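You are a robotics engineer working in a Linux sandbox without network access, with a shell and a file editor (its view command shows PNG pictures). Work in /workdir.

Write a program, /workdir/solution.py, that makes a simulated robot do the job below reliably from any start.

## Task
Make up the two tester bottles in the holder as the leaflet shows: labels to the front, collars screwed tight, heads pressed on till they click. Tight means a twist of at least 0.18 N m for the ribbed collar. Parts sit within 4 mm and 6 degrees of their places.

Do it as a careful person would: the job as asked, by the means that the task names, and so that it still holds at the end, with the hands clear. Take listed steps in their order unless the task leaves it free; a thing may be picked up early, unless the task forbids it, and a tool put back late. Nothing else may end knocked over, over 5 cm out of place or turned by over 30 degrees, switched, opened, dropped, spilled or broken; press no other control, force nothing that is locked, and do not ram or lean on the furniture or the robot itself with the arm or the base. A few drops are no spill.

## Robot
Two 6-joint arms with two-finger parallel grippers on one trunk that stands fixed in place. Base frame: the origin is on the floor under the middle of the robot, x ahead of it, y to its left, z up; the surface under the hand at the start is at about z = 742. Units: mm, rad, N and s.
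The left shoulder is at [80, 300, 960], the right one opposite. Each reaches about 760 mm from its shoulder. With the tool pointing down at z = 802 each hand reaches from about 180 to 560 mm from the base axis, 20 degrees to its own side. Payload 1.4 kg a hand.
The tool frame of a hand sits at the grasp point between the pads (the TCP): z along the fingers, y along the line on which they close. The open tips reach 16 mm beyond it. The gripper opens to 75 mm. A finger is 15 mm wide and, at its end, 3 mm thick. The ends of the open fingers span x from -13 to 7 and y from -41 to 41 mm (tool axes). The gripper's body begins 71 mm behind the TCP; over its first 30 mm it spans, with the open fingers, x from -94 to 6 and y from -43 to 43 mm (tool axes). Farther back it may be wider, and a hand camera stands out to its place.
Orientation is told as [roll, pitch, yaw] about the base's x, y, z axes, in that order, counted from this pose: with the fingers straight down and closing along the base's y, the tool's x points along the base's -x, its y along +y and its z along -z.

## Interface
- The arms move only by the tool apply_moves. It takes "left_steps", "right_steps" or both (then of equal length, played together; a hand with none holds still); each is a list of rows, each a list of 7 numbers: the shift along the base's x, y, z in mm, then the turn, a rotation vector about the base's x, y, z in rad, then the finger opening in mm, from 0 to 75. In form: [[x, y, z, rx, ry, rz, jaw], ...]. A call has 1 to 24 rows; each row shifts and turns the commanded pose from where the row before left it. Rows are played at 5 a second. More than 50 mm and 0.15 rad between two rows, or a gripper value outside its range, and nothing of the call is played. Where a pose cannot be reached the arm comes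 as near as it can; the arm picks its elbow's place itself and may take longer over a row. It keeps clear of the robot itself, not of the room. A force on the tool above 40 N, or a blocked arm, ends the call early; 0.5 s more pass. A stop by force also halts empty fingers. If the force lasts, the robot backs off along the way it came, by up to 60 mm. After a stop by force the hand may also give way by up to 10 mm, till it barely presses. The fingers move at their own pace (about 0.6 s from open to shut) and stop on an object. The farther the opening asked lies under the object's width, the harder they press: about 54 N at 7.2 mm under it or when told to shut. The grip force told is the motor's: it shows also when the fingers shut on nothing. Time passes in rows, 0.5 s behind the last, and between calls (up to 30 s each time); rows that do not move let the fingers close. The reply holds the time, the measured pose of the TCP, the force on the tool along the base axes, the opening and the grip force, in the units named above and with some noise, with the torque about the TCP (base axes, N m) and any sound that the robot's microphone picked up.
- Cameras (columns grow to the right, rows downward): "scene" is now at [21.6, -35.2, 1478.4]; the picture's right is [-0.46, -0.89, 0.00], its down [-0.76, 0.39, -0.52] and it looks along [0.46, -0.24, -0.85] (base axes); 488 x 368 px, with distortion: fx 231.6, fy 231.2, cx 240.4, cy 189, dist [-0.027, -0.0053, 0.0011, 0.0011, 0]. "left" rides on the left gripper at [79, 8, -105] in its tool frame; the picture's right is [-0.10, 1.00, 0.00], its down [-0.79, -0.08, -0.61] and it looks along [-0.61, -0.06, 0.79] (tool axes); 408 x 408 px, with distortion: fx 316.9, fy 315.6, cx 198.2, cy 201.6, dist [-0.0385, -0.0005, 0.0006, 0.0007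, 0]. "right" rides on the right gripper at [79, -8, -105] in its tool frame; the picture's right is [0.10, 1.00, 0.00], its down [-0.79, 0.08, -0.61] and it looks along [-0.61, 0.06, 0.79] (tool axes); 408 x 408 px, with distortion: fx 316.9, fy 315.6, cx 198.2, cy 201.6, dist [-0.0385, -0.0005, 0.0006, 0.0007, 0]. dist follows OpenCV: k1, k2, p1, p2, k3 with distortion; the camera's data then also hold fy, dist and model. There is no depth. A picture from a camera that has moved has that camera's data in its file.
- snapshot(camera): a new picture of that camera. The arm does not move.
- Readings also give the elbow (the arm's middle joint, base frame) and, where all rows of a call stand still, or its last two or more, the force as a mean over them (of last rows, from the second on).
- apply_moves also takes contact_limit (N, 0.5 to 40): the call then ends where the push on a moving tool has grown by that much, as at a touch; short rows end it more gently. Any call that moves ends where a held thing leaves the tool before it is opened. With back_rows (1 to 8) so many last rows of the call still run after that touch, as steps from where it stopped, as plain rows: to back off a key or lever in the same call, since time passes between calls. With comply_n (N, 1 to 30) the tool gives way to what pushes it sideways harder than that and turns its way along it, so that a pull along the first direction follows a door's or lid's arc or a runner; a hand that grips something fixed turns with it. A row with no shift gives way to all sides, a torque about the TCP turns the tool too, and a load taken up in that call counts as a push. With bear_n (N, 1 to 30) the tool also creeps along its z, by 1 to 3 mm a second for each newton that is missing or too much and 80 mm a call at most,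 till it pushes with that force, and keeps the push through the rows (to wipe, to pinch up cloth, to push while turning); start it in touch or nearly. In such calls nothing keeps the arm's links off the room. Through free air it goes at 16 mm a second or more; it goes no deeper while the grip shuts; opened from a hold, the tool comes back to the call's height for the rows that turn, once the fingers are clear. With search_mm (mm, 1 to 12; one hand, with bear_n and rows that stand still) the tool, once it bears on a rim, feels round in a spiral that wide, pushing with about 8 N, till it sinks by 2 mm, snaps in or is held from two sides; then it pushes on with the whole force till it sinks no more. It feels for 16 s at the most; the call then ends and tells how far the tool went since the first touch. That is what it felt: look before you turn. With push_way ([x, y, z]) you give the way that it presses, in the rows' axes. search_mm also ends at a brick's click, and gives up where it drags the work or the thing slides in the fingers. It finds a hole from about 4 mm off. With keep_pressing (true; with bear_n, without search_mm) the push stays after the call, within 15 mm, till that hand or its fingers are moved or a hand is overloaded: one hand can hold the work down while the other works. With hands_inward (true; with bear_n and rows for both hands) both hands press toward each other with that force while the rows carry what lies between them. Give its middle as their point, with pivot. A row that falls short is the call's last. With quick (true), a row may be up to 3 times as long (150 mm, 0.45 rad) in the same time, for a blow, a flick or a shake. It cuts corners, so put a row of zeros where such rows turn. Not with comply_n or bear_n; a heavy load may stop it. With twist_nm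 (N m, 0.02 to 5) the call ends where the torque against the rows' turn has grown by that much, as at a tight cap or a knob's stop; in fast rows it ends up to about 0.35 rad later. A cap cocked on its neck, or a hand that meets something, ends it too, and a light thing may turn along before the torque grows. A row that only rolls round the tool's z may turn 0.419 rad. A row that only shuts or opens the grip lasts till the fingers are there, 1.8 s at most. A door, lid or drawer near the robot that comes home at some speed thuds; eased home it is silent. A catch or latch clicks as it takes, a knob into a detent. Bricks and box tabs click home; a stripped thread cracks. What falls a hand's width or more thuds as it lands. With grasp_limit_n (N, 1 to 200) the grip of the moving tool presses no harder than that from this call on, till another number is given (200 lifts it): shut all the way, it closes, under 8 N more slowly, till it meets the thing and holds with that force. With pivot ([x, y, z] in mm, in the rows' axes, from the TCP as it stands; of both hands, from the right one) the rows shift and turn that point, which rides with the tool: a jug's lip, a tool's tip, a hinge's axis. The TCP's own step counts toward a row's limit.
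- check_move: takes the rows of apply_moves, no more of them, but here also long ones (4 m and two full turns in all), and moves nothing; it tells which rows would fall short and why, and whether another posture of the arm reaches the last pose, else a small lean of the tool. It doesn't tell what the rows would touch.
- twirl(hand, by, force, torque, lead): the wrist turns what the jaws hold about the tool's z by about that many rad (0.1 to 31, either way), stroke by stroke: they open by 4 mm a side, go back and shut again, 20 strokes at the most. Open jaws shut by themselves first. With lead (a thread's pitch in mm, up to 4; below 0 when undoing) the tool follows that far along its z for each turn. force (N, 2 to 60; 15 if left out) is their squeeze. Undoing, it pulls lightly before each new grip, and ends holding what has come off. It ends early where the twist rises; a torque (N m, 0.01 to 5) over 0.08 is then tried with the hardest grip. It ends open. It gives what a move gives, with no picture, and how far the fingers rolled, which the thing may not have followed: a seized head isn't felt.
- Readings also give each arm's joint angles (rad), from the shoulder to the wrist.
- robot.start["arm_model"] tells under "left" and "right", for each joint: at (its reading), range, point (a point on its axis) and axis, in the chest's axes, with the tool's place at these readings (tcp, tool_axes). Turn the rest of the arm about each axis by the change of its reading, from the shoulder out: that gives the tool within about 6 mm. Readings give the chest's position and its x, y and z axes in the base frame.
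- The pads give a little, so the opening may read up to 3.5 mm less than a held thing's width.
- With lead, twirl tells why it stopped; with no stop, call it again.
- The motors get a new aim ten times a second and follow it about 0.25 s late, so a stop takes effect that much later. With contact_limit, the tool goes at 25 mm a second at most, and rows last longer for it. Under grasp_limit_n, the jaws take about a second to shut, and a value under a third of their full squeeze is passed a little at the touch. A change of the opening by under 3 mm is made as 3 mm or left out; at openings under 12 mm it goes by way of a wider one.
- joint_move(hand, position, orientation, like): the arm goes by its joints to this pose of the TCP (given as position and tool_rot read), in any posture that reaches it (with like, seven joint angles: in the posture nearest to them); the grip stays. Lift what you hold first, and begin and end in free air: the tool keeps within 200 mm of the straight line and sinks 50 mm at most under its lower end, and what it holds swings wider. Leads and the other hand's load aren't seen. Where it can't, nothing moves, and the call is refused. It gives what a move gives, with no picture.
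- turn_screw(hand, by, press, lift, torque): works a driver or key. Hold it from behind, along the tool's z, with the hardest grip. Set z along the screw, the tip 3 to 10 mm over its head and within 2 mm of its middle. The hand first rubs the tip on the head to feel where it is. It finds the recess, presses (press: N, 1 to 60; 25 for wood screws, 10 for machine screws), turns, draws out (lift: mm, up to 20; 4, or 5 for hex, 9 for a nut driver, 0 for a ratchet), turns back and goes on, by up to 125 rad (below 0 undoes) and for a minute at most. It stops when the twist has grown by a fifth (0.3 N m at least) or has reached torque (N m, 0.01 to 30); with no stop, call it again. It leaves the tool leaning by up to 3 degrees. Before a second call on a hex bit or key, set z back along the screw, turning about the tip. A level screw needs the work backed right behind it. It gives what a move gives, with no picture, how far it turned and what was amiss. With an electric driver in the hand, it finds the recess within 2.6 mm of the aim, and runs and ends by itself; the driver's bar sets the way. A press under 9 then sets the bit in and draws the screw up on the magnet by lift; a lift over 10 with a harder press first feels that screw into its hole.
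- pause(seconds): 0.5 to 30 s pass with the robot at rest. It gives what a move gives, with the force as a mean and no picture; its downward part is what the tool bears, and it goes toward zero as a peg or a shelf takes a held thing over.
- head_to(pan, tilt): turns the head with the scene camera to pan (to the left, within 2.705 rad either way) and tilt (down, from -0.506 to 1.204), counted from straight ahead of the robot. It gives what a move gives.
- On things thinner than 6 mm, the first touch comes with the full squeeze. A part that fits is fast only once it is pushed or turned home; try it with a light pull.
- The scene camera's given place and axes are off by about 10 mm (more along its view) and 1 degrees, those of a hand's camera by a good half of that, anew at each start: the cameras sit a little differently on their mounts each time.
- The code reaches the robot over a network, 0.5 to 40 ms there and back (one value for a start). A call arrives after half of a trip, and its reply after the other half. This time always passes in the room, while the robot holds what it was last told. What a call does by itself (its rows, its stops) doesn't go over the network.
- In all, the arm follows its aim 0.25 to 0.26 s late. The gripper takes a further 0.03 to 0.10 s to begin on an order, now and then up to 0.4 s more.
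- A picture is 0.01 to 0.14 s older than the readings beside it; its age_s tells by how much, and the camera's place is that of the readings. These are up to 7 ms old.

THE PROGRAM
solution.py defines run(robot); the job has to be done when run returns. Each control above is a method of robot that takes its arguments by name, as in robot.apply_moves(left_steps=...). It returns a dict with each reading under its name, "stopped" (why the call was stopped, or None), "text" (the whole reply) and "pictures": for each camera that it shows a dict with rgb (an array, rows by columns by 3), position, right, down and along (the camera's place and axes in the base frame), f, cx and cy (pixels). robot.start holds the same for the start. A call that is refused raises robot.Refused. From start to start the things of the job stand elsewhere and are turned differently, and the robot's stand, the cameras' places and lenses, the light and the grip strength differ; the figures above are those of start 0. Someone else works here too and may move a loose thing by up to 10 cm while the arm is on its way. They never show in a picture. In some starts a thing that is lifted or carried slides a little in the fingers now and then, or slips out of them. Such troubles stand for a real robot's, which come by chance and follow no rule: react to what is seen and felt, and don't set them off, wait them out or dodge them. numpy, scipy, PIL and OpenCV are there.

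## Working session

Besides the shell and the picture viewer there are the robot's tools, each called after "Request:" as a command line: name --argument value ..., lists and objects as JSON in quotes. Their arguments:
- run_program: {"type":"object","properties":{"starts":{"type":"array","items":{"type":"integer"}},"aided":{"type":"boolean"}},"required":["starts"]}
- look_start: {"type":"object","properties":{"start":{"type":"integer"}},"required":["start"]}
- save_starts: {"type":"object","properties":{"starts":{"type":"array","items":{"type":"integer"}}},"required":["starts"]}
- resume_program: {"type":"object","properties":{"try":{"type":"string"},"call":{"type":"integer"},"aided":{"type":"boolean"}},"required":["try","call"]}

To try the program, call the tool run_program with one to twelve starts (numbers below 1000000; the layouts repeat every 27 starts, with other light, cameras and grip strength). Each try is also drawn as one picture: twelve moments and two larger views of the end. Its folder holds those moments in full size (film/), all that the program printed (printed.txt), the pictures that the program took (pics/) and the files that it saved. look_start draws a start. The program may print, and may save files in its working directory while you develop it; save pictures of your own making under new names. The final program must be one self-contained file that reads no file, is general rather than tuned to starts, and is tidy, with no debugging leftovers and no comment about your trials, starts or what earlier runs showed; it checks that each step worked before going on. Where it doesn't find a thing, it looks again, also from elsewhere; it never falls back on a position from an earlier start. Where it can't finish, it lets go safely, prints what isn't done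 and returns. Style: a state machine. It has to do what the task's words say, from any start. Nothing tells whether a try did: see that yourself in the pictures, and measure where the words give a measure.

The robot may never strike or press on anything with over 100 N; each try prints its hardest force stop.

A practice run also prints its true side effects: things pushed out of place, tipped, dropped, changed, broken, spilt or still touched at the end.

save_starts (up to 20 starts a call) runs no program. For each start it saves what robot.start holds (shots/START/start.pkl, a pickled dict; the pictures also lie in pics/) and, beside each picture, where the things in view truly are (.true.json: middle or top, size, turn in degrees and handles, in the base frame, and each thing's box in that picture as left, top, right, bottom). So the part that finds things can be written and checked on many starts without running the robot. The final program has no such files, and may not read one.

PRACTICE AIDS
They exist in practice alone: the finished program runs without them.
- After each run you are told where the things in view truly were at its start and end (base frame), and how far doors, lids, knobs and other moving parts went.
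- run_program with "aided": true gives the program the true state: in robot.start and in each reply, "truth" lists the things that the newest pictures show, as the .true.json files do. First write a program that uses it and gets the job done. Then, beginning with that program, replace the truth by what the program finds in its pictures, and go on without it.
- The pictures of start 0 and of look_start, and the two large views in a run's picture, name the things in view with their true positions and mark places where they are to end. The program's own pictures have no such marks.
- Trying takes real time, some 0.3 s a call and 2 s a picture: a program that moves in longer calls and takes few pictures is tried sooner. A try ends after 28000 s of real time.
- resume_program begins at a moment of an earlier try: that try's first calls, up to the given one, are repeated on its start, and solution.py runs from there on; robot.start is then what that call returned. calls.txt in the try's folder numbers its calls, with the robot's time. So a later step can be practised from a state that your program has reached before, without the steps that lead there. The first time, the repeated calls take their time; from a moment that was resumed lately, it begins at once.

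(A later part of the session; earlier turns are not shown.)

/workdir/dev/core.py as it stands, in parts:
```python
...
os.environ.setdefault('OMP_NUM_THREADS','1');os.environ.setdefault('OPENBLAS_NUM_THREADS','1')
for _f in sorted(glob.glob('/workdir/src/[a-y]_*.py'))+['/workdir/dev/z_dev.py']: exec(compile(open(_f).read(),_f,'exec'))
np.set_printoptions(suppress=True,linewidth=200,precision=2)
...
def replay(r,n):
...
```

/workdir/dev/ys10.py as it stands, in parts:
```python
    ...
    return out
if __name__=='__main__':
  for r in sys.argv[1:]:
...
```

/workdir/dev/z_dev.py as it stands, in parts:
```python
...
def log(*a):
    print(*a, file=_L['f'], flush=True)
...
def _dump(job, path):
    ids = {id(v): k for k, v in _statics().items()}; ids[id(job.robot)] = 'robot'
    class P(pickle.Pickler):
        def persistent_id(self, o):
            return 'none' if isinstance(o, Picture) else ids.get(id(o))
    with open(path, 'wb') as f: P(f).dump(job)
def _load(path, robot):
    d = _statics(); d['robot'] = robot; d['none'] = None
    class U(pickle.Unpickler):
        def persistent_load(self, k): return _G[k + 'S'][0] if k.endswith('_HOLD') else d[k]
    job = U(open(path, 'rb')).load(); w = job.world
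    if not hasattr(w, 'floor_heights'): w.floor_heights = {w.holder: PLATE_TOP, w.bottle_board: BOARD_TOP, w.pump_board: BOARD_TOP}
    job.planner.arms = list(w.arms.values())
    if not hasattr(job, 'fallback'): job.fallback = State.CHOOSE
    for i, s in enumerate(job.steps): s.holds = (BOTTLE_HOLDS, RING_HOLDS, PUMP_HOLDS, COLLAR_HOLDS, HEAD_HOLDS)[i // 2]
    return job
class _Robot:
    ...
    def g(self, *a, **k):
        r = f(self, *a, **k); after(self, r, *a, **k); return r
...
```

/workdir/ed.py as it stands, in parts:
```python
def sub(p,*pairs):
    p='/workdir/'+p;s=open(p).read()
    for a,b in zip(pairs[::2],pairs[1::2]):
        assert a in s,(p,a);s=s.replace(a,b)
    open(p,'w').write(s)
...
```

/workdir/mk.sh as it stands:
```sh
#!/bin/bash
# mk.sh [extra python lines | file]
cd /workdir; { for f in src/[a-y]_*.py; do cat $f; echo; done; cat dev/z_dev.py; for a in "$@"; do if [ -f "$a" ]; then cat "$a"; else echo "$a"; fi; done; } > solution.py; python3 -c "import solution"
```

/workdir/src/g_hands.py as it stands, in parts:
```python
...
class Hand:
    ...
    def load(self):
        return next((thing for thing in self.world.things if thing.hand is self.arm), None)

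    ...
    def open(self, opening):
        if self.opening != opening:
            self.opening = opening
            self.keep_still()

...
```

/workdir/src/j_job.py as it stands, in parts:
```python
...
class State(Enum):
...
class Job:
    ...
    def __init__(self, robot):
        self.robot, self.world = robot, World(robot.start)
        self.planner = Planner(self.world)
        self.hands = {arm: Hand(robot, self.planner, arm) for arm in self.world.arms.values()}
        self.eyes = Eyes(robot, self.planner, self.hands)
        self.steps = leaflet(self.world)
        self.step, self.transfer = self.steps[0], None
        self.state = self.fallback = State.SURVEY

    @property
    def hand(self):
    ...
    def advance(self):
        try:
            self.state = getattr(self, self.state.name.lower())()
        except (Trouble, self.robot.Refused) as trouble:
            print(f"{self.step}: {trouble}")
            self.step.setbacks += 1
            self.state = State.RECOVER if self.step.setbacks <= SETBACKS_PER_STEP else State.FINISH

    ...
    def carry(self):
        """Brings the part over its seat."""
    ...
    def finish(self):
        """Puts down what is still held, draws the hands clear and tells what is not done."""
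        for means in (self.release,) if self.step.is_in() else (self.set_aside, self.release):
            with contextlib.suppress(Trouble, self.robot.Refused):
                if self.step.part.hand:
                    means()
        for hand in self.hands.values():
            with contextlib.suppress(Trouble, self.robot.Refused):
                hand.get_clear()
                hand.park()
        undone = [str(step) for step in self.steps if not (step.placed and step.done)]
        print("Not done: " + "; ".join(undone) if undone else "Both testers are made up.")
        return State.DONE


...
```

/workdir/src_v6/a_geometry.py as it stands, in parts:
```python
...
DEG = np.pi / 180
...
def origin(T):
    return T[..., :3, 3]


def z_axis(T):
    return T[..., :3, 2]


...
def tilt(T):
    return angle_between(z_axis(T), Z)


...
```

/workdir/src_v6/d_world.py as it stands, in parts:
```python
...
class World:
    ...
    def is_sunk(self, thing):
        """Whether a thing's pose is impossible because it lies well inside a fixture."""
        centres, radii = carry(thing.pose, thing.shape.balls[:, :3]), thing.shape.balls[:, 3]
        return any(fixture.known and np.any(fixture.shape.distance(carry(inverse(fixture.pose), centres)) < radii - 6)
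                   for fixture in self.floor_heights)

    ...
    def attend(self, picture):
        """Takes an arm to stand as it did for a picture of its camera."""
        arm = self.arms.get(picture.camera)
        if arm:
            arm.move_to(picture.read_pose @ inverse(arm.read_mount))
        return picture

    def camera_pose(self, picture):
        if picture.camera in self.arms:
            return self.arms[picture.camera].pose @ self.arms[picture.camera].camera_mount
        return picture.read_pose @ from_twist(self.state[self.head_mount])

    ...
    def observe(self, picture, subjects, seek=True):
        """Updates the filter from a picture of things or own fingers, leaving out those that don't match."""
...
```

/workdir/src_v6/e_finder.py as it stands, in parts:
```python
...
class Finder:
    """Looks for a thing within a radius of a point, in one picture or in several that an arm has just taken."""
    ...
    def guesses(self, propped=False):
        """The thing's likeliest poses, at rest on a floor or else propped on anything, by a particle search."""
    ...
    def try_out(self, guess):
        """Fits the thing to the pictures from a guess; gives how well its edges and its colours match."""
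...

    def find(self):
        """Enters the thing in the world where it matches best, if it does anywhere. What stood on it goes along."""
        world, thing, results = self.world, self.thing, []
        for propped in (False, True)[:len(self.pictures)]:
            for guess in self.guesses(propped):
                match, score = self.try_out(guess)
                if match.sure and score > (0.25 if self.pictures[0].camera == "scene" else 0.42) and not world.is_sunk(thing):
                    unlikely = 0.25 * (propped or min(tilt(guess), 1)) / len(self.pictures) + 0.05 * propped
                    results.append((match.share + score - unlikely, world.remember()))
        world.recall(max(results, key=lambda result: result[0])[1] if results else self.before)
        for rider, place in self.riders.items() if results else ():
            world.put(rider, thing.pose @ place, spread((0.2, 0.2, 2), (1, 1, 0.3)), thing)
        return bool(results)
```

```bash
cd /workdir && cat > dev/t26.py <<'P'
import pickle,numpy as np
R=pickle.load(open('/tmp/fb2.pkl','rb'))
for kind in ('ri','co','he'):
    W=[(c[3],c[4],c[2]) for r in R if kind in r[2] for c in r[5] if not c[0] and c[2]>=15 and c[3]>=.66]
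    N=[(c[3],c[4],c[2]) for r in R if r[2]=='neg'+kind for c in r[5] if c[2]>=15 and c[3]>=.66]
    G=[max([(c[3]+c[4],c[3],c[4]) for c in r[5] if c[0]],default=(0,0,0)) for r in R if kind in r[2] and 'neg' not in r[2]]
    print(kind,len(G),'right old',sum(g[1]>=.66 and g[2]>.42 for g in G),'new',sum(g[1]>=.66 and g[2]>.25 and g[0]>1.08 for g in G))
    print('  wrong old',sum(s>.42 for h,s,d in W),'new',sum(s>.25 and h+s>1.08 for h,s,d in W))
    print('  neg old',sum(s>.42 for h,s,d in N),'new',[(round(h,2),round(s,2),d) for h,s,d in N if s>.25 and h+s>1.08])
P
cd dev && python3 t26.py
# three-view searches of earlier runs: list them
cd /workdir && python3 - <<'P'
import glob,re
n=0;out=[]
for f in sorted(glob.glob('runs/0[34][0-9]_*/log.txt')):
    if f<'runs/034': continue
    st=None;ps=[]
    for l in open(f):
        m=re.match(r'== (\w+)',l)
        if m: st=m[1];ps=[]
        if l.startswith('  hints'): ps=[]
        m=re.match(r'  p(\d+) [lr]',l)
        if m and int(m[1]) not in ps: ps.append(int(m[1]))
        m=re.match(r'  find (\w+) (\w+)',l)
        if m and st=='LOCATE': out.append((f.split('/')[1].replace('start',''),m[1],m[2],ps[-3:]));ps=[]
import collections,pickle
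print(collections.Counter((o[1][:2] if o[1][2] in '01' else o[1][2:],o[2]) for o in out));pickle.dump(out,open('/tmp/tv.pkl','wb'))
import os;print(sum(os.path.exists(f"runs/{o[0].replace('_','_start')}/st/p{o[3][-1]:03d}.job") for o in out if o[3]))
P
```

```text
ri 66 right old 66 new 66
  wrong old 26 new 27
  neg old 0 new []
co 101 right old 94 new 97
  wrong old 40 new 46
  neg old 0 new []
he 93 right old 84 new 86
  wrong old 203 new 211
  neg old 3 new [(0.89, np.float64(0.33), 18), (0.66, np.float64(0.57), 87), (0.7, np.float64(0.49), 34), (0.68, np.float64(0.63), 58), (0.79, np.float64(0.4), 49)]
Counter({('pu', 'False'): 488, ('he', 'False'): 106, ('pu', 'True'): 69, ('co', 'True'): 44, ('co', 'False'): 34, ('he', 'True'): 29, ('ri', 'True'): 23, ('bo', 'True'): 17, ('bo', 'False'): 2, ('ri', 'False'): 1})
810
```

```bash
cd /workdir && cat > dev/t27.py <<'P'
from core import *
from multiprocessing import Pool
def one(o):
    r,name,res,ns=o
    try:
        ps=[replay(r,n)[1] for n in ns[:-1]]
        job,p=replay(r,ns[-1]);ps.append(p);w=job.world;t=job.step.part
        w.attend(p); w.observe(p,[x for x in w.things if x.known and x is not w.table])
        C=w.camera_pose(p);z=z_axis(C)
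        # spot: where the middle of the three views meets the table
        near=origin(C)+z*(origin(w.table.pose)[2]+20-origin(C)[2])/z[2]
        F=Finder(w,ps,t,near,170);out=[]
        for g in F.guesses():
            m,s=F.try_out(g);x=true(t)
            if m.sure and s>.25 and not w.is_sunk(t):
                out.append((round(m.share,2),round(float(s),2),m.due,round(tilt(t.pose)/DEG),x and round(np.linalg.norm(carry(t.pose,t.shape.middle)-x['centre'])),x and x.get('tilt')))
        return o,out
    except Exception as e: return o,repr(e)
if __name__=='__main__':
    O=[o for o in pickle.load(open('/tmp/tv.pkl','rb')) if len(o[3])==3 and o[1][:2] in('co','he')]
    R=Pool(2).map(one,O,1);pickle.dump(R,open('/tmp/tv2.pkl','wb'))
    for o,c in R:
        if isinstance(c,str): print(o,c[:60]);continue
        weak=[x for x in c if x[1]<=.42]
        key=lambda x:x[0]+x[1]-.083*min(x[3]/57,1)
        if weak and max(c,key=key)[1]<=.42: print(o[:3],o[3][-1],max(c,key=key),'strong',max([x for x in c if x[1]>.42],key=key,default=None))
P
cd dev && time python3 t27.py | cut -c1-150 | tail -70
```

```text
('036_65', 'co0', 'True') 197 (0.74, 0.26, 53, 153, None, None) strong None
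('036_70', 'co1', 'False') 215 (0.83, 0.33, 89, 92, 16, 90) strong None
('037_77', 'he1', 'False') 251 (0.67, 0.3, 240, 0, 7, 0) strong None
('042_9120', 'co1', 'False') 179 (0.87, 0.35, 270, 0, 15, 0) strong None
('042_9120', 'co1', 'True') 188 (0.84, 0.42, 285, 0, 16, 0) strong None
('042_9120', 'co1', 'False') 196 (0.86, 0.41, 261, 0, 16, 0) strong None
('042_9120', 'co1', 'False') 200 (0.8, 0.27, 231, 0, 15, 0) strong None
('042_9120', 'co1', 'True') 208 (0.84, 0.36, 282, 0, 15, 0) strong None
('042_9120', 'co1', 'False') 216 (0.86, 0.36, 270, 0, 16, 0) strong None
('042_9120', 'co1', 'False') 223 (0.8, 0.26, 264, 0, 15, 0) strong None
('042_9120', 'co1', 'False') 228 (0.86, 0.36, 260, 0, 16, 0) strong None
('042_9120', 'co1', 'False') 236 (0.83, 0.29, 236, 0, 15, 0) strong None
('042_9120', 'co1', 'False') 241 (0.87, 0.39, 272, 0, 16, 0) strong None
('042_9120', 'co1', 'False') 250 (0.86, 0.34, 264, 0, 16, 0) strong None
('042_9120', 'co1', 'False') 265 (0.87, 0.33, 289, 0, 17, 0) strong None
('042_9120', 'co1', 'True') 277 (0.85, 0.38, 285, 0, 17, 0) strong None
('042_9120', 'co1', 'False') 285 (0.86, 0.37, 262, 0, 17, 0) strong None
('042_9120', 'co1', 'False') 289 (0.83, 0.28, 226, 0, 16, 0) strong None
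('042_9120', 'co1', 'False') 297 (0.88, 0.33, 284, 0, 17, 0) strong None
('042_9120', 'co1', 'False') 301 (0.8, 0.28, 245, 0, 17, 0) strong None
('042_9120', 'co1', 'False') 305 (0.86, 0.4, 245, 0, 16, 0) strong None
('042_9120', 'co1', 'False') 309 (0.84, 0.36, 301, 0, 17, 0) strong None
('042_9120', 'co1', 'False') 313 (0.86, 0.32, 289, 0, 18, 0) strong None
('042_9120', 'co1', 'False') 317 (0.79, 0.25, 242, 0, 15, 0) strong None
real	6m16.686s
user	11m7.391s
sys	1m7.667s
```

```bash
cd /workdir && cp -r src src_v7 && PYTHONPATH=. python3 - <<'P'
from ed import sub
sub('src/e_finder.py','''    def find(self):
        """Enters''','''    def accepts(self, match, score):
        """Dull colours will do from afar, or where the edges match closely from several sides, as in a shadow."""
        lenient = self.pictures[0].camera == "scene" or len(self.pictures) > 1 and match.share > 0.78
        return match.sure and score > (0.25 if lenient else 0.42) and not self.world.is_sunk(self.thing)

    def find(self):
        """Enters''','''                if match.sure and score > (0.25 if self.pictures[0].camera == "scene" else 0.42) and not world.is_sunk(thing):''','''                if self.accepts(match, score):''')
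P
cat > dev/t28.py <<'P'
from core import *
from multiprocessing import Pool
def one(o):
    r,name,res,ns=o
    try:
        ps=[replay(r,n)[1] for n in ns[:-1]]
        job,p=replay(r,ns[-1]);ps.append(p);w=job.world;t=job.step.part
        w.attend(p); w.observe(p,[x for x in w.things if x.known and x is not w.table])
        C=w.camera_pose(p);z=z_axis(C)
        near=origin(C)+z*(origin(w.table.pose)[2]+20-origin(C)[2])/z[2]
        F=Finder(w,ps,t,near,170);out=[]
        for pr in (False,True):
          for g in F.guesses(pr):
            m,s=F.try_out(g);x=true(t)
            if F.accepts(m,s) and s<=.42:
                out.append((pr,round(m.share,2),round(float(s),2),m.due,round(tilt(t.pose)/DEG),x and round(np.linalg.norm(carry(t.pose,t.shape.middle)-x['centre'])),x and x.get('tilt')))
        if out: print(o[:3],ns[-1],out[:2],flush=True)
    except Exception as e: print(o,repr(e)[:50])
if __name__=='__main__':
    O=[o for o in pickle.load(open('/tmp/tv.pkl','rb')) if len(o[3])==3 and o[2]=='False' and o[0]!='042_9120'][::5]
    print(len(O));Pool(2).map(one,O,1)
P
cd dev && time timeout 570 python3 t28.py | cut -c1-170 | tail -30
```

```text
119
('037_75', 'pu0', 'False') 148 [(False, 0.82, 0.25, 278, 87, 6, 86), (False, 0.85, 0.27, 258, 87, 12, 86)]
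('037_75', 'pu0', 'False', [122, 123, 124]) ValueError('zero-size array to reduction operation
('037_75', 'pu0', 'False') 169 [(True, 0.81, 0.29, 335, 87, 10, 86)]
('037_75', 'pu0', 'False') 230 [(True, 0.83, 0.32, 132, 104, 8, 86)]
('037_75', 'pu0', 'False') 324 [(False, 0.85, 0.29, 209, 87, 6, 86), (False, 0.86, 0.26, 222, 86, 9, 86)]
('037_75', 'pu0', 'False') 346 [(False, 0.83, 0.3, 274, 87, 8, 86), (True, 0.82, 0.37, 279, 87, 8, 86)]
('037_75', 'pu0', 'False') 375 [(False, 0.87, 0.32, 289, 87, 7, 86), (False, 0.86, 0.3, 301, 87, 9, 86)]
('037_75', 'pu0', 'False') 413 [(False, 0.85, 0.37, 271, 86, 7, 86), (False, 0.85, 0.38, 282, 86, 9, 86)]
('037_75', 'pu0', 'False') 470 [(False, 0.86, 0.27, 258, 86, 7, 86), (True, 0.83, 0.34, 152, 98, 20, 86)]
('037_75', 'pu0', 'False') 490 [(False, 0.81, 0.28, 267, 87, 9, 86), (True, 0.81, 0.3, 271, 87, 9, 86)]
('037_75', 'pu0', 'False') 568 [(False, 0.88, 0.29, 246, 88, 8, 86), (False, 0.79, 0.29, 281, 86, 10, 86)]
('037_75', 'pu0', 'False') 589 [(True, 0.89, 0.34, 209, 88, 8, 86)]
('037_75', 'pu0', 'False') 673 [(False, 0.78, 0.27, 402, 86, 10, 86)]
('037_80', 'pu0', 'False') 126 [(True, 0.89, 0.39, 300, 82, 11, 82)]
('037_80', 'pu0', 'False') 230 [(False, 0.83, 0.26, 219, 82, 17, 82), (True, 0.86, 0.28, 212, 83, 18, 82)]
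('037_80', 'pu0', 'False') 271 [(True, 0.9, 0.3, 244, 81, 15, 82)]
('037_80', 'pu0', 'False') 297 [(True, 0.81, 0.28, 260, 82, 20, 82), (True, 0.9, 0.3, 274, 82, 14, 82)]
('037_80', 'pu0', 'False') 344 [(True, 0.9, 0.31, 296, 82, 16, 82), (True, 0.86, 0.31, 285, 82, 18, 82)]
('037_80', 'pu0', 'False') 367 [(True, 0.92, 0.34, 260, 82, 17, 82), (True, 0.88, 0.31, 249, 82, 18, 82)]
('037_80', 'pu0', 'False') 483 [(True, 0.89, 0.35, 284, 81, 17, 82)]
('037_80', 'pu0', 'False', [457, 458, 459]) ValueError('zero-size array to reduction operation/workdir/src/e_finder.py:62: RuntimeWarning: invalid value encountered in divide
  inside = np.sum(facing * evidence(pixels, paints, normals, reach).clip(-0.2), 1) / facing.sum(1)

real	9m0.221s
user	15m41.833s
sys	1m50.021s
```

```bash
cd /workdir/dev && sed -e 's/except Exception as e: print(o,repr(e)\[:50\])/except Exception as e: traceback.print_exc()/' t28.py > t29.py && python3 - <<'P'
import t29
t29.one(('037_75', 'pu0', 'False', [122, 123, 124]))
P
cd .. && cat src/d_world.py | sed -n 135,395p; sed -n 70,142p src/c_vision.py
```

```text
class World:
    """Kalman filter over the errors of arms and cameras and the poses of the things."""

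    def __init__(self, start):
        self.state, self.covariance = np.zeros(0), np.zeros((0, 0))
        self.random = np.random.default_rng(0)
        self.arms = {name: Arm(self, name, start) for name in ("left", "right")}
        self.head_mount = self.allot(spread(0.9, (7, 7, 12)))
        self.things = []
        self.table = self.add("table", TABLE)
        self.holder = self.add("holder", HOLDER)
        self.bottle_board = self.add("bottle board", BOTTLE_BOARD)
        self.pump_board = self.add("pump board", PUMP_BOARD)
        self.floor_heights = {self.holder: PLATE_TOP, self.bottle_board: BOARD_TOP, self.pump_board: BOARD_TOP}
        self.bottles = [self.add(colour + " bottle", bottle_shape(colour)) for colour in COLOURS]
        self.rings = [self.add(colour + " ring", ring_shape(colour)) for colour in COLOURS]
        self.pumps, self.collars, self.heads = ([self.add(name, shape) for _ in COLOURS] for name, shape in
                                                (("pump", PUMP), ("collar", COLLAR), ("head", HEAD)))
        self.put(self.table, shift(742 * Z), spread(0, (0, 0, 8)))

    def allot(self, deviations):
        first = len(self.state)
        self.state = np.pad(self.state, (0, len(deviations)))
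        self.covariance = np.diag(np.concatenate([np.diag(self.covariance), deviations ** 2]))
        return slice(first, len(self.state))

    def add(self, name, shape):
        self.things.append(Thing(self, name, shape))
        return self.things[-1]

    def other(self, arm):
        return self.arms["right" if arm.side > 0 else "left"]

    def stack_on(self, base):
        """A base with the parts that stand in line with it."""
        return [thing for thing in self.things if thing.known and not thing.hand
                and np.linalg.norm((origin(thing.pose) - origin(base.pose))[:2]) < 15]

    def remember(self):
        return self.state.copy(), self.covariance.copy(), [(t.nominal, t.hand, t.known) for t in self.things]

    def recall(self, memory):
        self.state, self.covariance = memory[0].copy(), memory[1].copy()
        for thing, kept in zip(self.things, memory[2]):
            thing.nominal, thing.hand, thing.known = kept

    def fade(self, slot, deviations, kept):
        self.state[slot] *= kept
        self.covariance[slot] *= kept[:, None]
        self.covariance[:, slot] *= kept
        self.covariance[slot, slot] += np.diag(deviations ** 2 * (1 - kept ** 2))

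    def loosen(self, thing, deviations, frame=None):
        """Admits that a thing may have moved by so much, along and about the axes of a frame."""
        into = np.eye(6) if frame is None else adjoint(inverse(thing.pose) @ frame)
        self.covariance[thing.slot, thing.slot] += into * deviations ** 2 @ into.T

    def jostle(self, things, deviations, frame):
        """Admits that some things may have moved together."""
        into = np.zeros((len(self.state), 6))
        for thing in things:
            into[thing.slot] = adjoint(inverse(thing.pose) @ frame)
        self.covariance = self.covariance + into * deviations ** 2 @ into.T

    def put(self, thing, at, deviations, beside=None, hand=None, frame=None):
        """Takes a thing to be at a pose, known that well from another thing or arm, or from the room."""
        follows = beside.jacobian() if beside else np.zeros((6, len(self.state)))
        change = np.eye(len(self.state))
        change[thing.slot] = adjoint(inverse(at)) @ (follows - hand.jacobian() if hand else follows)
        self.covariance = change @ self.covariance @ change.T
        self.state[thing.slot] = 0
        thing.nominal, thing.hand, thing.known = inverse(hand.pose) @ at if hand else at, hand, True
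        self.loosen(thing, deviations, frame)

    def lose(self, thing, near=None):
        """Takes a thing to be missing; its pose only tells where to begin the search."""
        self.put(thing, thing.pose if near is None else near, spread(0, 0))
        thing.known = False

    def on_bench(self, spots):
        """Whether spots lie on the clear part of the bench, between the robot and the leaflet."""
        behind = (spots - origin(self.holder.pose)[:2]) @ self.holder.pose[:2, 0] * self.holder.known
        return (spots[..., 0] > BENCH_FRONT) & (behind < BACKDROP.corners[:, 0].min() - 20)

    @staticmethod
    def edge_of(fixture, points):
        """How far points lie outside a fixture's nearest side, and which way that side faces."""
        sides = fixture.shape.box[[0, 1, 3, 4]] @ inverse(fixture.pose)
        beyond = points @ sides[:, :3].T + sides[:, 3]
        return beyond.max(-1), sides[beyond.argmax(-1), :3]

    def riders(self, fixture):
        """The parts that stand on a fixture or hang in it."""
        return [thing for thing in self.things if fixture.known and fixture in self.floor_heights and thing.known
                and len(thing.shape.balls) and not thing.hand and self.edge_of(fixture, origin(thing.pose))[0] < 0]

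    def stands_loose(self, thing):
        """Whether a thing rests on the table or on a board, and not in a seat or a hand."""
        return not thing.hand and carry(thing.pose, thing.shape.corners)[:, 2].min() < origin(self.table.pose)[2] + BOARD_TOP + 2

    def is_sunk(self, thing):
        """Whether a thing's pose is impossible because it lies well inside a fixture."""
        centres, radii = carry(thing.pose, thing.shape.balls[:, :3]), thing.shape.balls[:, 3]
        return any(fixture.known and np.any(fixture.shape.distance(carry(inverse(fixture.pose), centres)) < radii - 6)
                   for fixture in self.floor_heights)

    def resting(self, shape, attitudes, spots, headings):
        """Poses of a shape that lies in these attitudes with its middle over these spots: on the table,
        on a fixture, or propped on a fixture's edge."""
        ground = np.column_stack([spots, np.full(len(spots), origin(self.table.pose)[2])])
        poses = shift(ground) @ turn(Z, headings) @ attitudes
        radius = shape.corners[:, 1].max()
        for fixture, height in self.floor_heights.items():
            if fixture.known and len(shape.balls):
                beyond, outward = self.edge_of(fixture, ground)
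                propped = (0 < beyond) & (beyond < radius) & (tilt(poses) < 0.1) & shape.round
                slope = propped * np.arctan(height / (0.9 * radius + np.abs(beyond)))
                rise = np.where(beyond <= 0, height, radius * np.sin(slope))
                poses = stepped(poses, np.hstack([np.cross(Z, outward) * slope[:, None], np.outer(rise, Z)]))
        return poses

    def set_down(self, thing, at, mm):
        """Takes a thing to rest about there; only upright and away from the fixtures' edges it is surely level."""
        length = np.ptp(thing.shape.corners, axis=0).max()
        propped = length < 60 and any(fixture.known and -7 < self.edge_of(fixture, origin(at))[0] < 25 for fixture in self.floor_heights)
        sway, rise = (min(10, 500 / length), 3) if propped or tilt(at) > 0.02 else (0.1, 0.15)
        self.put(thing, at, spread((sway, sway, 20), (mm, mm, rise)), self.table, frame=shift(carry(at, thing.shape.middle)))

    def relative(self, thing, other, frame):
        return adjoint(inverse(frame)) @ (thing.jacobian() - other.jacobian())

    def doubt(self, thing, other, frame):
        """Standard deviations of a thing's pose against another, as a twist in a frame."""
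        rows = self.relative(thing, other, frame)
        return np.sqrt(np.maximum(np.diag(rows @ self.covariance @ rows.T), 0))

    def tie(self, thing, other, at, deviations, frame=None):
        """Uses the knowledge that another thing keeps this one so near to a pose."""
        frame = at if frame is None else frame
        rows = self.relative(thing, other, frame)
        error = to_twist(inverse(frame) @ at @ inverse(thing.pose) @ frame)
        gain = self.covariance @ rows.T @ np.linalg.inv(rows @ self.covariance @ rows.T + np.diag(deviations ** 2))
        self.state = self.state + gain @ error
        self.covariance = self.covariance - gain @ rows @ self.covariance

    def attend(self, picture):
        """Takes an arm to stand as it did for a picture of its camera."""
        arm = self.arms.get(picture.camera)
        if arm:
            arm.move_to(picture.read_pose @ inverse(arm.read_mount))
        return picture

    def camera_pose(self, picture):
        if picture.camera in self.arms:
            return self.arms[picture.camera].pose @ self.arms[picture.camera].camera_mount
        return picture.read_pose @ from_twist(self.state[self.head_mount])

    def camera_jacobian(self, picture):
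        arm = self.arms.get(picture.camera)
        result = arm.jacobian() if arm else np.zeros((6, len(self.state)))
        result[:, arm.mount if arm else self.head_mount] = adjoint(self.camera_pose(picture))
        return result

    def scenery(self, without=()):
        bodies = [(thing.shape, thing.pose) for thing in self.things if thing.known and thing not in without]
        return bodies + [(BACKDROP, self.holder.pose)] * self.holder.known

    def in_sight(self, camera, without=()):
        """All bodies that may show in a camera's pictures."""
        return self.scenery(without) + [body for arm in self.arms.values() for body in arm.bulk()
                                        if arm.name != camera or body[0] is not HAND_CAMERA]

    def outline(self, picture, subjects):
        """The subjects' outline, the subject of each of its points, and how the state moves the points."""
        bodies = [(index, body) for index, subject in enumerate(subjects) for body in subject.bodies()]
        outline = Outline(picture, self.camera_pose(picture), [body for _, body in bodies], self.in_sight(picture.camera),
                          [carry(arm.pose, (-15, 0, -18)) for arm in self.arms.values() if arm not in subjects])
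        subject_of = np.array([index for index, _ in bodies])[outline.owner]
        camera = self.camera_jacobian(picture)
        motion = np.zeros((len(outline), 2, len(self.state)))
        for index, subject in enumerate(subjects):
            motion[subject_of == index] = outline.by_twist[subject_of == index] @ (subject.jacobian() - camera)
        return outline, subject_of, motion

    def seek(self, picture, subjects):
        """Moves the state, within its doubt, to where the subjects roughly match the picture."""
        outline, subject_of, motion = self.outline(picture, subjects)
        share = np.minimum(1, 90 / np.bincount(subject_of, minlength=1).clip(1))[subject_of]
        rows = np.flatnonzero(self.random.random(len(outline)) < share)
        if len(rows) < 8:
            return
        values, vectors = np.linalg.eigh(self.covariance)
        root = vectors * np.sqrt(np.maximum(values, 0))
        moves, sizes, ways = np.linalg.svd(motion[rows].reshape(2 * len(rows), -1) @ root, full_matrices=False)
        moves, ways = (moves * sizes)[:, :12], ways[:12]
        pixels = np.percentile(np.abs(moves), 95, axis=0)
        if pixels[0] < 1:
            return
        trials = self.random.normal(size=(1200, 12)) * 1.3 * (pixels > 0.5)
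        for _ in range(7):
            trials[0] = trials.mean(0)
            width = np.max(trials.std(0) * pixels)
            placed = outline.pixel[rows] + (trials @ moves.T).reshape(len(trials), -1, 2)
            scores = outline.rough_match(rows, placed, np.clip(width / 3, 0.8, 5)).sum(1) - 0.5 * np.sum(trials ** 2, 1)
            best = trials[np.argsort(-scores)[:16]]
            if width < 1:
                break
            scatter = 0.45 * best.std(0) + 0.15 * trials.std(0)
            trials = best[self.random.integers(16, size=400) ** 2 // 16] + self.random.normal(size=(400, 12)) * scatter
        self.state = self.state + root @ (best[:4].mean(0) @ ways)

    def refine(self, picture, subjects, prior, width):
        """One robust step of the iterated update. Gives the pictures's information and the matches."""
        outline, subject_of, motion = self.outline(picture, subjects)
        size = len(self.state)
        if not len(outline):
            return np.zeros((size, size)), [Match() for _ in subjects]
        offsets, merits = outline.crossings(width)
        member = subject_of[:, None] == np.arange(len(subjects))
        swelling = member * outline.outward[:, None]
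        rows = np.hstack([np.einsum("ni,nij->nj", outline.normal, motion), swelling])
        covariance = np.pad(self.covariance, (0, len(subjects)))
        covariance[size:, size:] = np.eye(len(subjects)) * 0.2 ** 2
        variance = (0.25 ** 2 + (0.15 * picture.focal[0] / outline.reach) ** 2) * (2 + member.sum(0) / 25)[subject_of]
        change = np.pad(self.state - prior, (0, len(subjects)))
        offsets = offsets + (rows @ change)[:, None]
        each = np.arange(len(outline))
        for tolerance in np.geomspace(width / 2, 0.6, 5):
            misses = offsets - (rows @ change)[:, None]
            slack = np.hypot(tolerance, 0.25 * picture.focal[0] / outline.reach)
            votes = merits / (1 + (misses / slack[:, None]) ** 2 / 2) ** 2
            pick = votes.argmax(1)
            weighted = rows.T * (votes[each, pick] / variance)
            information = weighted @ rows
            change = covariance @ np.linalg.solve(np.eye(len(change)) + information @ covariance,
                                                  weighted @ offsets[each, pick])
        self.state = prior + change[:size]
        found = np.minimum(votes[each, pick] / 0.4, 1)
        own = information[size:, size:] + np.linalg.inv(covariance[size:, size:])
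        information = information[:size, :size] - information[:size, size:] @ np.linalg.solve(own, information[size:, :size])
        return information, [Match(int(m.sum()), float(found[m].sum() / max(m.sum(), 1))) for m in member.T]

    def observe(self, picture, subjects, seek=True):
        """Updates the filter from a picture of things or own fingers, leaving out those that don't match."""
        prior, matches = self.state, {}
        while subjects:
            if seek:
                self.seek(picture, subjects)
            for width in (5, 3, 3) if seek else (7, 5, 3, 3):
                information, found = self.refine(picture, subjects, prior, width)
            matches.update(zip(subjects, found))
            doubtful = [s for s in subjects if matches[s].due and not matches[s].good]
            if not doubtful:
                updated = self.covariance @ np.linalg.inv(np.eye(len(prior)) + information @ self.covariance)
                self.covariance = (updated + updated.T) / 2
                break
            self.state = prior
            subjects = [s for s in subjects if matches[s].good]
        return matches


class Outline:
    """The edge points that some bodies should show in a picture, and the contrast due across each."""
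    SPACING = 2.5

    def __init__(self, picture, camera, subjects, bodies, shadows=()):
        eye, to_camera = origin(camera), inverse(camera)
        edges = np.vstack([shape.edges for shape, _ in subjects])
        owner = np.concatenate([np.full(len(shape.edges), i) for i, (shape, _) in enumerate(subjects)])
        point = np.vstack([carry(T, shape.edges[:, :3]) for shape, T in subjects])
        tangent = np.vstack([shape.edges[:, 3:6] @ T[:3, :3].T for shape, T in subjects])
        rounding = edges[:, 6:7]
        across = np.cross(tangent, point - eye)
        sine = np.clip(rounding / (np.linalg.norm(across, axis=1, keepdims=True) + 1e-9), -1, 1)
        point = point + rounding * (unit(across) * np.sqrt(1 - sine ** 2) + np.cross(tangent, unit(across)) * sine)
        reach = np.linalg.norm(point - eye, axis=1)
        across = np.cross(tangent, unit(point - eye))
        length = edges[:, 7] * np.linalg.norm(across, axis=1) * picture.focal[0] / reach
        chosen = np.arange(len(point)) * 0.618034 % 1 < length / self.SPACING
        keep = np.flatnonzero(chosen & picture.shows(picture.project(carry(to_camera, point))))
        keep = keep[cast(bodies, eye, unit(point[keep] - eye), shrink=0.6)[0] > reach[keep] - 0.5]

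        ray, aside = unit(point[keep] - eye), unit(across[keep]) * np.maximum(1.3 / picture.focal[0], 0.8 / reach[keep, None])
        (depth_a, paint_a, normal_a, source_a), (depth_b, paint_b, normal_b, source_b) = (
            cast(bodies, eye, unit(ray + side * aside)) for side in (1, -1))
        apart = np.abs(np.minimum(depth_a, 1e4) - np.minimum(depth_b, 1e4)) > 8
        creased = np.sum(normal_a * normal_b, 1) < 0.6
        one_solid = np.all(source_a == source_b, 1)
        real = ((paint_a != paint_b) | apart | creased) & ~(one_solid & (rounding[keep, 0] != 0))
        real &= np.minimum(depth_a, depth_b) > reach[keep] - 25
        contrast = lit(paint_a, normal_a) - lit(paint_b, normal_b)
        keep = keep[real]

        self.picture, self.owner, self.reach = picture, owner[keep], reach[keep]
        self.contrast = contrast[real]
        self.variance = (PAINT_SPREAD[paint_a] ** 2 + PAINT_SPREAD[paint_b] ** 2)[real] + (0.3 * self.contrast) ** 2
        for shadow in shadows:
            self.variance[:, 0] += 2 * np.exp(-np.sum((point[keep] - shadow) ** 2, 1) / 22 ** 2)
        self.outward = np.where(depth_a > depth_b, 1.0, -1.0)[real] * ~one_solid[real]
        local = carry(to_camera, point[keep])
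        self.pixel = picture.project(local)
        by_shift = np.stack([picture.project(local + 0.01 * axis) - self.pixel for axis in camera[:3, :3]], -1) * 100
        self.by_twist = np.concatenate([np.cross(point[keep, None], by_shift), by_shift], -1)
        self.along = unit(np.einsum("nij,nj->ni", by_shift, tangent[keep]))
        self.normal = self.along[:, ::-1] * [1, -1]

    def __len__(self):
        return len(self.owner)

    def rough_match(self, rows, pixels, blur):
        """How well each trial placing of some edge points shows their contrast in a blurred picture."""
        tone = cv2.GaussianBlur(self.picture.tone, (0, 0), blur)
        probe = self.normal[rows] * (blur + 0.5)
        telling = self.contrast[rows] / self.variance[rows]
        vague = 1 / (np.sum(telling * self.contrast[rows], 1) + 1)
        seen = sample(tone, pixels + probe) - sample(tone, pixels - probe)
        return np.tanh(vague * (3 * np.einsum("knc,nc->kn", seen, telling) + 7 * vague * np.abs(seen[..., 0])))

    def crossings(self, width):
        """The picture's edges within width of each point, along its normal: offsets and their merit."""
        steps = np.arange(-width - 2, width + 2.1, 0.5)
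        line = self.pixel[:, None] + steps[:, None] * self.normal[:, None]
        colour = np.mean([sample(self.picture.colour, line + k * self.along[:, None]) for k in (-1.2, 0, 1.2)], 0)
        slope = np.linalg.norm(colour[:, 2:] - colour[:, :-2], axis=2)
        before, here, after = slope[:, 2:-4], slope[:, 3:-3], slope[:, 4:-2]
        offset = steps[4:-4] + 0.25 * np.clip((before - after) / (before - 2 * here + after - 1e-6), -1, 1)
        tone = np.log(colour + 12) @ OPPONENTS.T
        seen = tone[:, 8:] - tone[:, :-8]
        misfit = np.sum((seen - 0.8 * self.contrast[:, None]) ** 2 / self.variance[:, None], 2)
        strongest = cv2.dilate(here, np.ones((1, 13)))
        merit = here ** 2 / (here ** 2 + 16) * here / (strongest + 1e-6) / (1 + (misfit / 7) ** 2)
        return offset, merit * ((here >= before) & (here > after))

/workdir/src/e_finder.py:62: RuntimeWarning: invalid value encountered in divide
  inside = np.sum(facing * evidence(pixels, paints, normals, reach).clip(-0.2), 1) / facing.sum(1)
Traceback (most recent call last):
  File "/workdir/dev/t29.py", line 13, in one
    for g in F.guesses(pr):
             ~~~~~~~~~^^^^
  File "/workdir/src/e_finder.py", line 120, in guesses
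    left = np.where(scores > scores.max() - 0.25 - 4 * scatter, scores, -np.inf)
                             ~~~~~~~~~~^^
ValueError: zero-size array to reduction operation maximum which has no identity
```

```bash
cd /workdir && PYTHONPATH=. python3 - <<'P'
from ed import sub
sub('src/e_finder.py','''.clip(-0.2), 1) / facing.sum(1)''','''.clip(-0.2), 1) / facing.sum(1).clip(1e-9)''')
sub('src/j_job.py','''        self.state = self.fallback = State.SURVEY
''','''        self.state = self.fallback = State.SURVEY
        self.failures = (Trouble, robot.Refused, ValueError)
''','''        except (Trouble, self.robot.Refused) as trouble:''','''        except self.failures as trouble:''')
s=open('src/j_job.py').read().replace('contextlib.suppress(Trouble, self.robot.Refused)','contextlib.suppress(*self.failures)');open('src/j_job.py','w').write(s)
sub('dev/z_dev.py','''    if not hasattr(job, 'fallback')''','''    if robot: job.failures = (Trouble, robot.Refused, ValueError)
    if not hasattr(job, 'fallback')''','''ids[id(job.robot)] = 'robot'
''','''ids[id(job.robot)] = 'robot'; ids[id(job.failures)] = 'none'
''')
P
grep -n "failures" src/j_job.py; cat src/g_hands.py; cd dev && python3 - <<'P'
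import t29
t29.one(('037_75', 'pu0', 'False', [122, 123, 124]))
P
```

```text
68:        self.failures = (Trouble, robot.Refused, ValueError)
85:        except self.failures as trouble:
501:            with contextlib.suppress(*self.failures):
505:            with contextlib.suppress(*self.failures):
# --------------------------------------------------------------------------------------- moving

class Hand:
    """Moves one arm and its fingers. Poses are the tool's true ones, as far as the world knows them."""
    ROWS = 24
    PARKED = 50 * DEG
    GIVE_PER_NM = 1 / np.array([80, 80, 80, 10, 10, 10]) + Arm.SAG_PER_NM

    def __init__(self, robot, planner, arm):
        self.robot, self.planner, self.world, self.arm = robot, planner, planner.world, arm
        self.aim, self.opening, self.reply = arm.read_pose, WIDE_OPEN, robot.start

    @property
    def load(self):
        return next((thing for thing in self.world.things if thing.hand is self.arm), None)

    def play(self, aims, **options):
        """Leads the commanded pose through some aims, a row for each."""
        poses = np.array([self.aim, *aims])
        steps = step_between(poses[:-1], poses[1:])
        rows = np.column_stack([steps[:, 3:], steps[:, :3], [self.opening] * len(steps)]).tolist()
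        for first in range(0, len(rows), self.ROWS):
            self.reply = self.robot.apply_moves(**{self.arm.name + "_steps": rows[first:first + self.ROWS]}, **options)
            for arm in self.world.arms.values():
                arm.take_readings(self.reply)
            if self.reply["stopped"] or "short" in self.reply["text"]:
                self.aim = self.arm.read_pose
                raise Trouble(f"the {self.arm.name} arm {self.reply['stopped'] or 'fell short'}")
        self.aim = poses[-1]

    def lag(self):
        """How far the tool stands from its aim: under 3 mm in free air, more where it touches something."""
        return np.linalg.norm(origin(self.aim) - origin(self.arm.read_pose))

    def bearing(self):
        """The force with which the tool presses down."""
        return self.reply[self.arm.name + "_contact_force"][2]

    def follow(self, joints, stride, **options):
        """Moves along a close row of joint readings, by up to stride mm a row and gentler at both ends."""
        joints = np.vstack([joints_for(self.arm.side, self.aim), joints])
        if joint_room(joints).min() < min(0, joint_room(joints[0])):
            raise Trouble(f"the {self.arm.name} arm is at the end of its reach")
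        poses = link_frames(self.arm.side, joints)[-1]
        pieces = step_between(poses[:-1], poses[1:])
        lengths = np.maximum(np.linalg.norm(pieces[:, 3:], axis=1), 330 * np.linalg.norm(pieces[:, :3], axis=1))
        covered = np.concatenate([[0], np.cumsum(lengths)])
        pace = np.ones(int(covered[-1] / stride) + 2)
        pace[[0, -1]] = 0.5
        marks = np.cumsum(pace) / pace.sum() * covered[-1]
        self.play(link_frames(self.arm.side, np.column_stack([np.interp(marks, covered, joint) for joint in joints.T]))[-1], **options)
        if self.lag() < 3:
            self.aim = stepped(self.aim, 0.3 * step_between(self.aim, self.arm.read_pose))

    def move(self, tool, stride=12):
        """Moves straight to a pose."""
        start = self.arm.frames(joints_for(self.arm.side, self.aim))[-1]
        self.follow(self.arm.solve(stepped(start, np.linspace(0, 1, 30)[1:, None] * step_between(start, tool))), stride)

    def withdraw(self, tool=None):
        """Backs off, or moves straight to a pose, with the tool turned as much as the arm's reach needs."""
        turns = np.array(sorted(itertools.product(range(-15, 16, 5), repeat=3), key=np.linalg.norm)) * DEG
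        ends = stepped(backed_off(self.arm.pose) if tool is None else tool, np.hstack([turns, 0 * turns]))
        self.move(ends[np.argmax(joint_room(self.arm.solve(ends)) > 0.02)])

    def get_clear(self):
        """Lifts the load free; without one, opens the fingers and backs off from whatever is close."""
        arm = self.arm
        if self.load:
            self.withdraw(shift(self.planner.lift_height(self.load) * Z) @ arm.pose)
        elif min(self.planner.clearance(arm, arm.joints)) < 12:
            self.open(self.opening or min(arm.gap + 12, WIDE_OPEN))
            self.withdraw()

    def settle(self, tool, within):
        """Moves to a pose and works off what the joints' friction leaves over; it stays higher if it bears on something."""
        for _ in range(4):
            self.move(tool, 8)
            if self.bearing() > 7:
                tool = shift(1.5 * Z) @ tool
            elif np.linalg.norm((origin(tool) - origin(self.arm.pose)) * [1, 1, 0.5]) < within:
                break

    def twist(self, tools, stride, torque):
        """Turns what is gripped along a row of poses; tells whether the twist rose to the torque."""
        try:
            self.follow(self.arm.solve(tools[1:]), stride, twist_nm=torque)
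        except Trouble:
            if "torque" not in (self.reply["stopped"] or ""):
                raise
            return True
        return False

    def press(self, tool, newtons):
        """Presses straight down through a pose, harder and harder up to a force; tells whether it clicked.
        The aim leads by what each soft joint gives, so that the tool does not swerve."""
        arm = self.arm
        for push in np.arange(1.0, 30, 1.5):
            sunk = np.clip(origin(tool)[2] - origin(arm.pose)[2], -10, 20)
            torques = push * np.concatenate([np.cross(Z, origin(arm.pose)), -Z]) @ arm.joint_twists() / 1000
            self.follow([arm.solve(shift(-sunk * Z) @ tool) + self.GIVE_PER_NM * torques], 10)
            if any(sound in str(self.reply.get("heard")) for sound in ("snap", "click")):
                return True
            if self.bearing() > newtons:
                break
        return False

    def margin(self):
        """The room to keep on a free way, given how well the hand's place among the things is known."""
        return 15 + 3 * np.linalg.norm(self.world.doubt(self.world.holder, self.arm, self.arm.pose)[3:])

    def sweep(self, waypoints, stride=40):
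        """Moves through free air by the joints, after which the tool stands at its aim."""
        self.follow(np.vstack([np.linspace(a, b, 40)[1:] for a, b in zip(waypoints, waypoints[1:])]), stride)
        lag = self.lag()
        if lag > 3:
            self.aim = self.arm.read_pose
        return lag

    def travel(self, tool):
        """Goes to a pose on a free way."""
        for _ in range(2):
            if self.sweep(self.planner.route(self.arm, self.arm.solve(tool), self.margin()), 28 if self.load else 40) < 6:
                return
        raise Trouble(f"the {self.arm.name} arm is held up")

    def rest_pose(self, azimuth):
        return self.arm.foot @ turn(Z, azimuth) @ shift((270, 0, 80)) @ leaning(0, 15 * DEG)

    def swing(self, outward=PARKED):
        """Draws the hand up and in, then swings it round: safe before anything is known of the bench."""
        side = self.arm.side
        poses = np.array([self.rest_pose(-side * self.arm.joints[0]), self.rest_pose(side * outward)])
        self.sweep([self.arm.joints, *joints_for(side, poses)])

    def park(self):
        home = self.rest_pose(self.arm.side * self.PARKED)
        if np.linalg.norm(origin(home) - origin(self.arm.pose)) > 60:
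            self.travel(home)

    def keep_still(self):
        self.play([self.aim] * 2)

    def open(self, opening):
        if self.opening != opening:
            self.opening = opening
            self.keep_still()

    def shut(self, force):
        self.opening = 0.0
        self.play([self.aim] * 3, grasp_limit_n=force)
```

```bash
cd /workdir/dev && cat ys8.py ys9.py; python3 ys8.py 042 | cut -c1-200; python3 ys9.py 042_9128 | cut -c1-250
```

```text
import glob,re,sys,numpy as np,collections,pickle
C=collections.Counter(); D=collections.Counter(); ev=[]
for d in sorted(glob.glob('/workdir/runs/0*_start*')):
    r=d.split('/')[-1].replace('_start','_')
    if r[:3] not in sys.argv[1:]: continue
    P=sorted(glob.glob(d+'/st/p*.pkl')); T=pickle.load(open(P[-1],'rb'))[2]+pickle.load(open(P[-2],'rb'))[2]
    ys=[];step=None
    for l in open(d+'/log.txt'):
        if l.startswith('=='):
            if ys:
                y=np.unwrap(ys,period=360); C[int(y[-1]-y.max())]+=1
                b=next(x for x in T if x['name']==('green bottle','pink bottle')[step%2])
                c=min((x for x in T if x['name']=='ribbed collar'),key=lambda x:np.linalg.norm(np.array(x['centre'])-b['centre']))
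                e=int((b['yaw']-c['yaw']-y[-1]+180)%360-180); D[e]+=1
                if y[-1]-y.max()<-2 or e<-1: ev.append((r,step,(y[-14:]-y.max()).astype(int).tolist(),e))
            ys=[]; step=int(re.search(r'step(\d+)',l)[1])
        m=re.search(r' Y(\d+)$',l)
        if m: ys.append(int(m[1]))
print('final-max',sorted(C.items())); print('end-final',sorted(D.items())); [print(e) for e in ev]
import re,sys,numpy as np
for r in sys.argv[1:]:
    a,b=r.split('_'); prev=None; o=''
    for l in open(f'/workdir/runs/{a}_start{b}/log.txt'):
        if l.startswith('=='):
            if o: print(r,o); print()
            o=''; prev=None; head=l.split()[2]; continue
        m=re.match(r"   c(\d+) t\d+ (\w) n(\d+) d\[(.*?)\] r\[(.*?)\] j(\d+) (.*?)-> \[(.*?)\] F\[(.*?)\] M\[(.*?)\] g(\S+)/.* Y(\d+)",l)
        if not m: continue
        kind='s' if 'grasp' in m[7] else 't' if 'twist' in m[7] else 'o' if not np.any(np.array(m[4].split(),float)) and not np.any(np.array(m[5].split(),float)) else 'm'
        y=int(m[12]); dy=0 if prev is None else (y-prev+180)%360-180; prev=y
        if not o: o=f'{head} {m[2]} c{m[1]}'
        if kind=='t': o+=f" {'T' if 'torque grew' in l else 't'}{dy}"
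        elif abs(dy)>1: o+=f' {kind}{dy}'
final-max [(-41, 1), (-35, 1), (-25, 1), (-9, 1), (-7, 1), (-3, 1), (-2, 1), (-1, 1), (0, 16)]
end-final [(-8, 1), (-1, 5), (0, 16), (1, 2)]
('042_9118', 6, [-38, -38, -37, -37, -38, -38, -37, -37, -37, -37, -37, -34, -35, -35], 0)
('042_9120', 6, [-11, -11, -11, -11, -11, -11, -46, -41, -42, -42, -42, -41, -41, -41], 0)
('042_9124', 7, [-31, -31, -31, -28, -28, -28, -28, -27, -27, -27, -28, -26, -25, -25], 0)
('042_9126', 7, [-1, -1, -1, -1, 0, 0, -1, -1, -10, -10, -10, -9, -9, -9], 1)
('042_9128', 7, [-8, -8, -8, -7, -7, -7, -17, -9, -9, -9, -9, -7, -7, -7], -8)
('042_9129', 6, [-2, -2, -3, -2, -2, -2, -2, 0, -1, -1, -7, -3, -3, -3], 0)
042_9128 step6 r c303 t109 t109 t110 t110 t110 t110 T77 s-14 T10 T6 s-9 T5 o-19 T24 s-3 T0 s-6 T6 T3 T1 T0

042_9128 step7 l c423 t107 t109 t109 t110 t110 t109 T80 T6 T1 T1 o-8 T1 s-10 T8 T2
```

```bash
cd /workdir && ls runs/042_start9120/st | grep '^c4[56]'; ./mk.sh 'RESUME="/workdir/runs/042_start9120/st/c464_LOCATE.job"; STOP=lambda job,i: job.state is State.INSERT'; sed -n 460,468p runs/042_start9120/calls.txt | cut -c1-120
```

```text
c456_CHOOSE.job
c457_PICK.job
c459_RECOVER.job
c463_CHOOSE.job
c464_LOCATE.job
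460 613.9 s apply_moves
461 614.8 s apply_moves
462 620.5 s apply_moves
463 621.4 s apply_moves
464 621.4 s snapshot
465 625.0 s apply_moves
466 625.0 s snapshot
467 627.7 s apply_moves
468 627.7 s snapshot
```

Request:
resume_program --try "042_start9120" --call 464 --aided true

```text
start 9120: the program ran to its end; ended at 735 s after 47 calls; force stops 0; side effects: tester collar1 is still touched; picture: runs/043_start9120/film.png
truly, at the start (base frame, mm): green bottle middle [493.0, 298.0, 833.0], turned -87.0 degrees; green neck ring middle [423.0, 402.0, 759.0], turned -33.0 degrees; pump middle [522.0, -116.0, 858.0], turned -87.0 degrees; pink bottle middle [493.0, 437.0, 833.0], turned -120.0 degrees; pink neck ring middle [419.0, 274.0, 759.0], turned 61.0 degrees; pump middle [526.0, -186.0, 858.0], turned -87.0 degrees; ribbed collar middle [432.0, -78.0, 763.0], turned -87.0 degrees; pump head middle [424.0, -180.0, 764.0], turned -87.0 degrees; ribbed collar middle [435.0, -130.0, 763.0], turned -87.0 degrees; pump head middle [427.0, -230.0, 764.0], turned -87.0 degrees; pump board middle [476.0, -154.0, 829.0], turned -87.0 degrees; bottle holder middle [433.0, 99.0, 771.0], turned -87.0 degrees; teal t-shirt middle [706.0, -352.0, 773.0], its own corners (two of the hem, then the upper outer ends) [[770.0, -367.0, 746.0], [737.0, -281.0, 746.0], [705.0, -256.0, 746.0], [754.0, -432.0, 746.0]], the middle of its top edge [605.0, -336.0, 746.0], 20% lying open; bottle board middle [451.0, 346.0, 749.0], turned -87.0 degrees
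truly, at the end (base frame, mm): green bottle middle [436.0, 150.0, 837.0], turned -89.0 degrees; green neck ring middle [435.0, 150.0, 891.0], turned -138.0 degrees; pump middle [436.0, 150.0, 862.0], turned 22.0 degrees; pink bottle middle [441.0, 49.0, 837.0], turned -87.0 degrees; pink neck ring middle [441.0, 49.0, 891.0], turned 1.0 degrees; pump middle [441.0, 50.0, 862.0], turned -57.0 degrees; ribbed collar middle [441.0, 49.0, 976.0], turned -54.0 degrees; pump head middle [424.0, -180.0, 764.0], turned -87.0 degrees; ribbed collar middle [436.0, 150.0, 912.0], turned -71.0 degrees; pump head middle [427.0, -230.0, 764.0], turned -87.0 degrees; bottle holder middle [433.0, 99.0, 771.0], turned -87.0 degrees; pump board middle [476.0, -154.0, 829.0], turned -87.0 degrees; bottle board middle [451.0, 346.0, 749.0], turned -87.0 degrees; tester leaflet middle [776.0, 183.0, 877.0], turned -87.0 degrees
```

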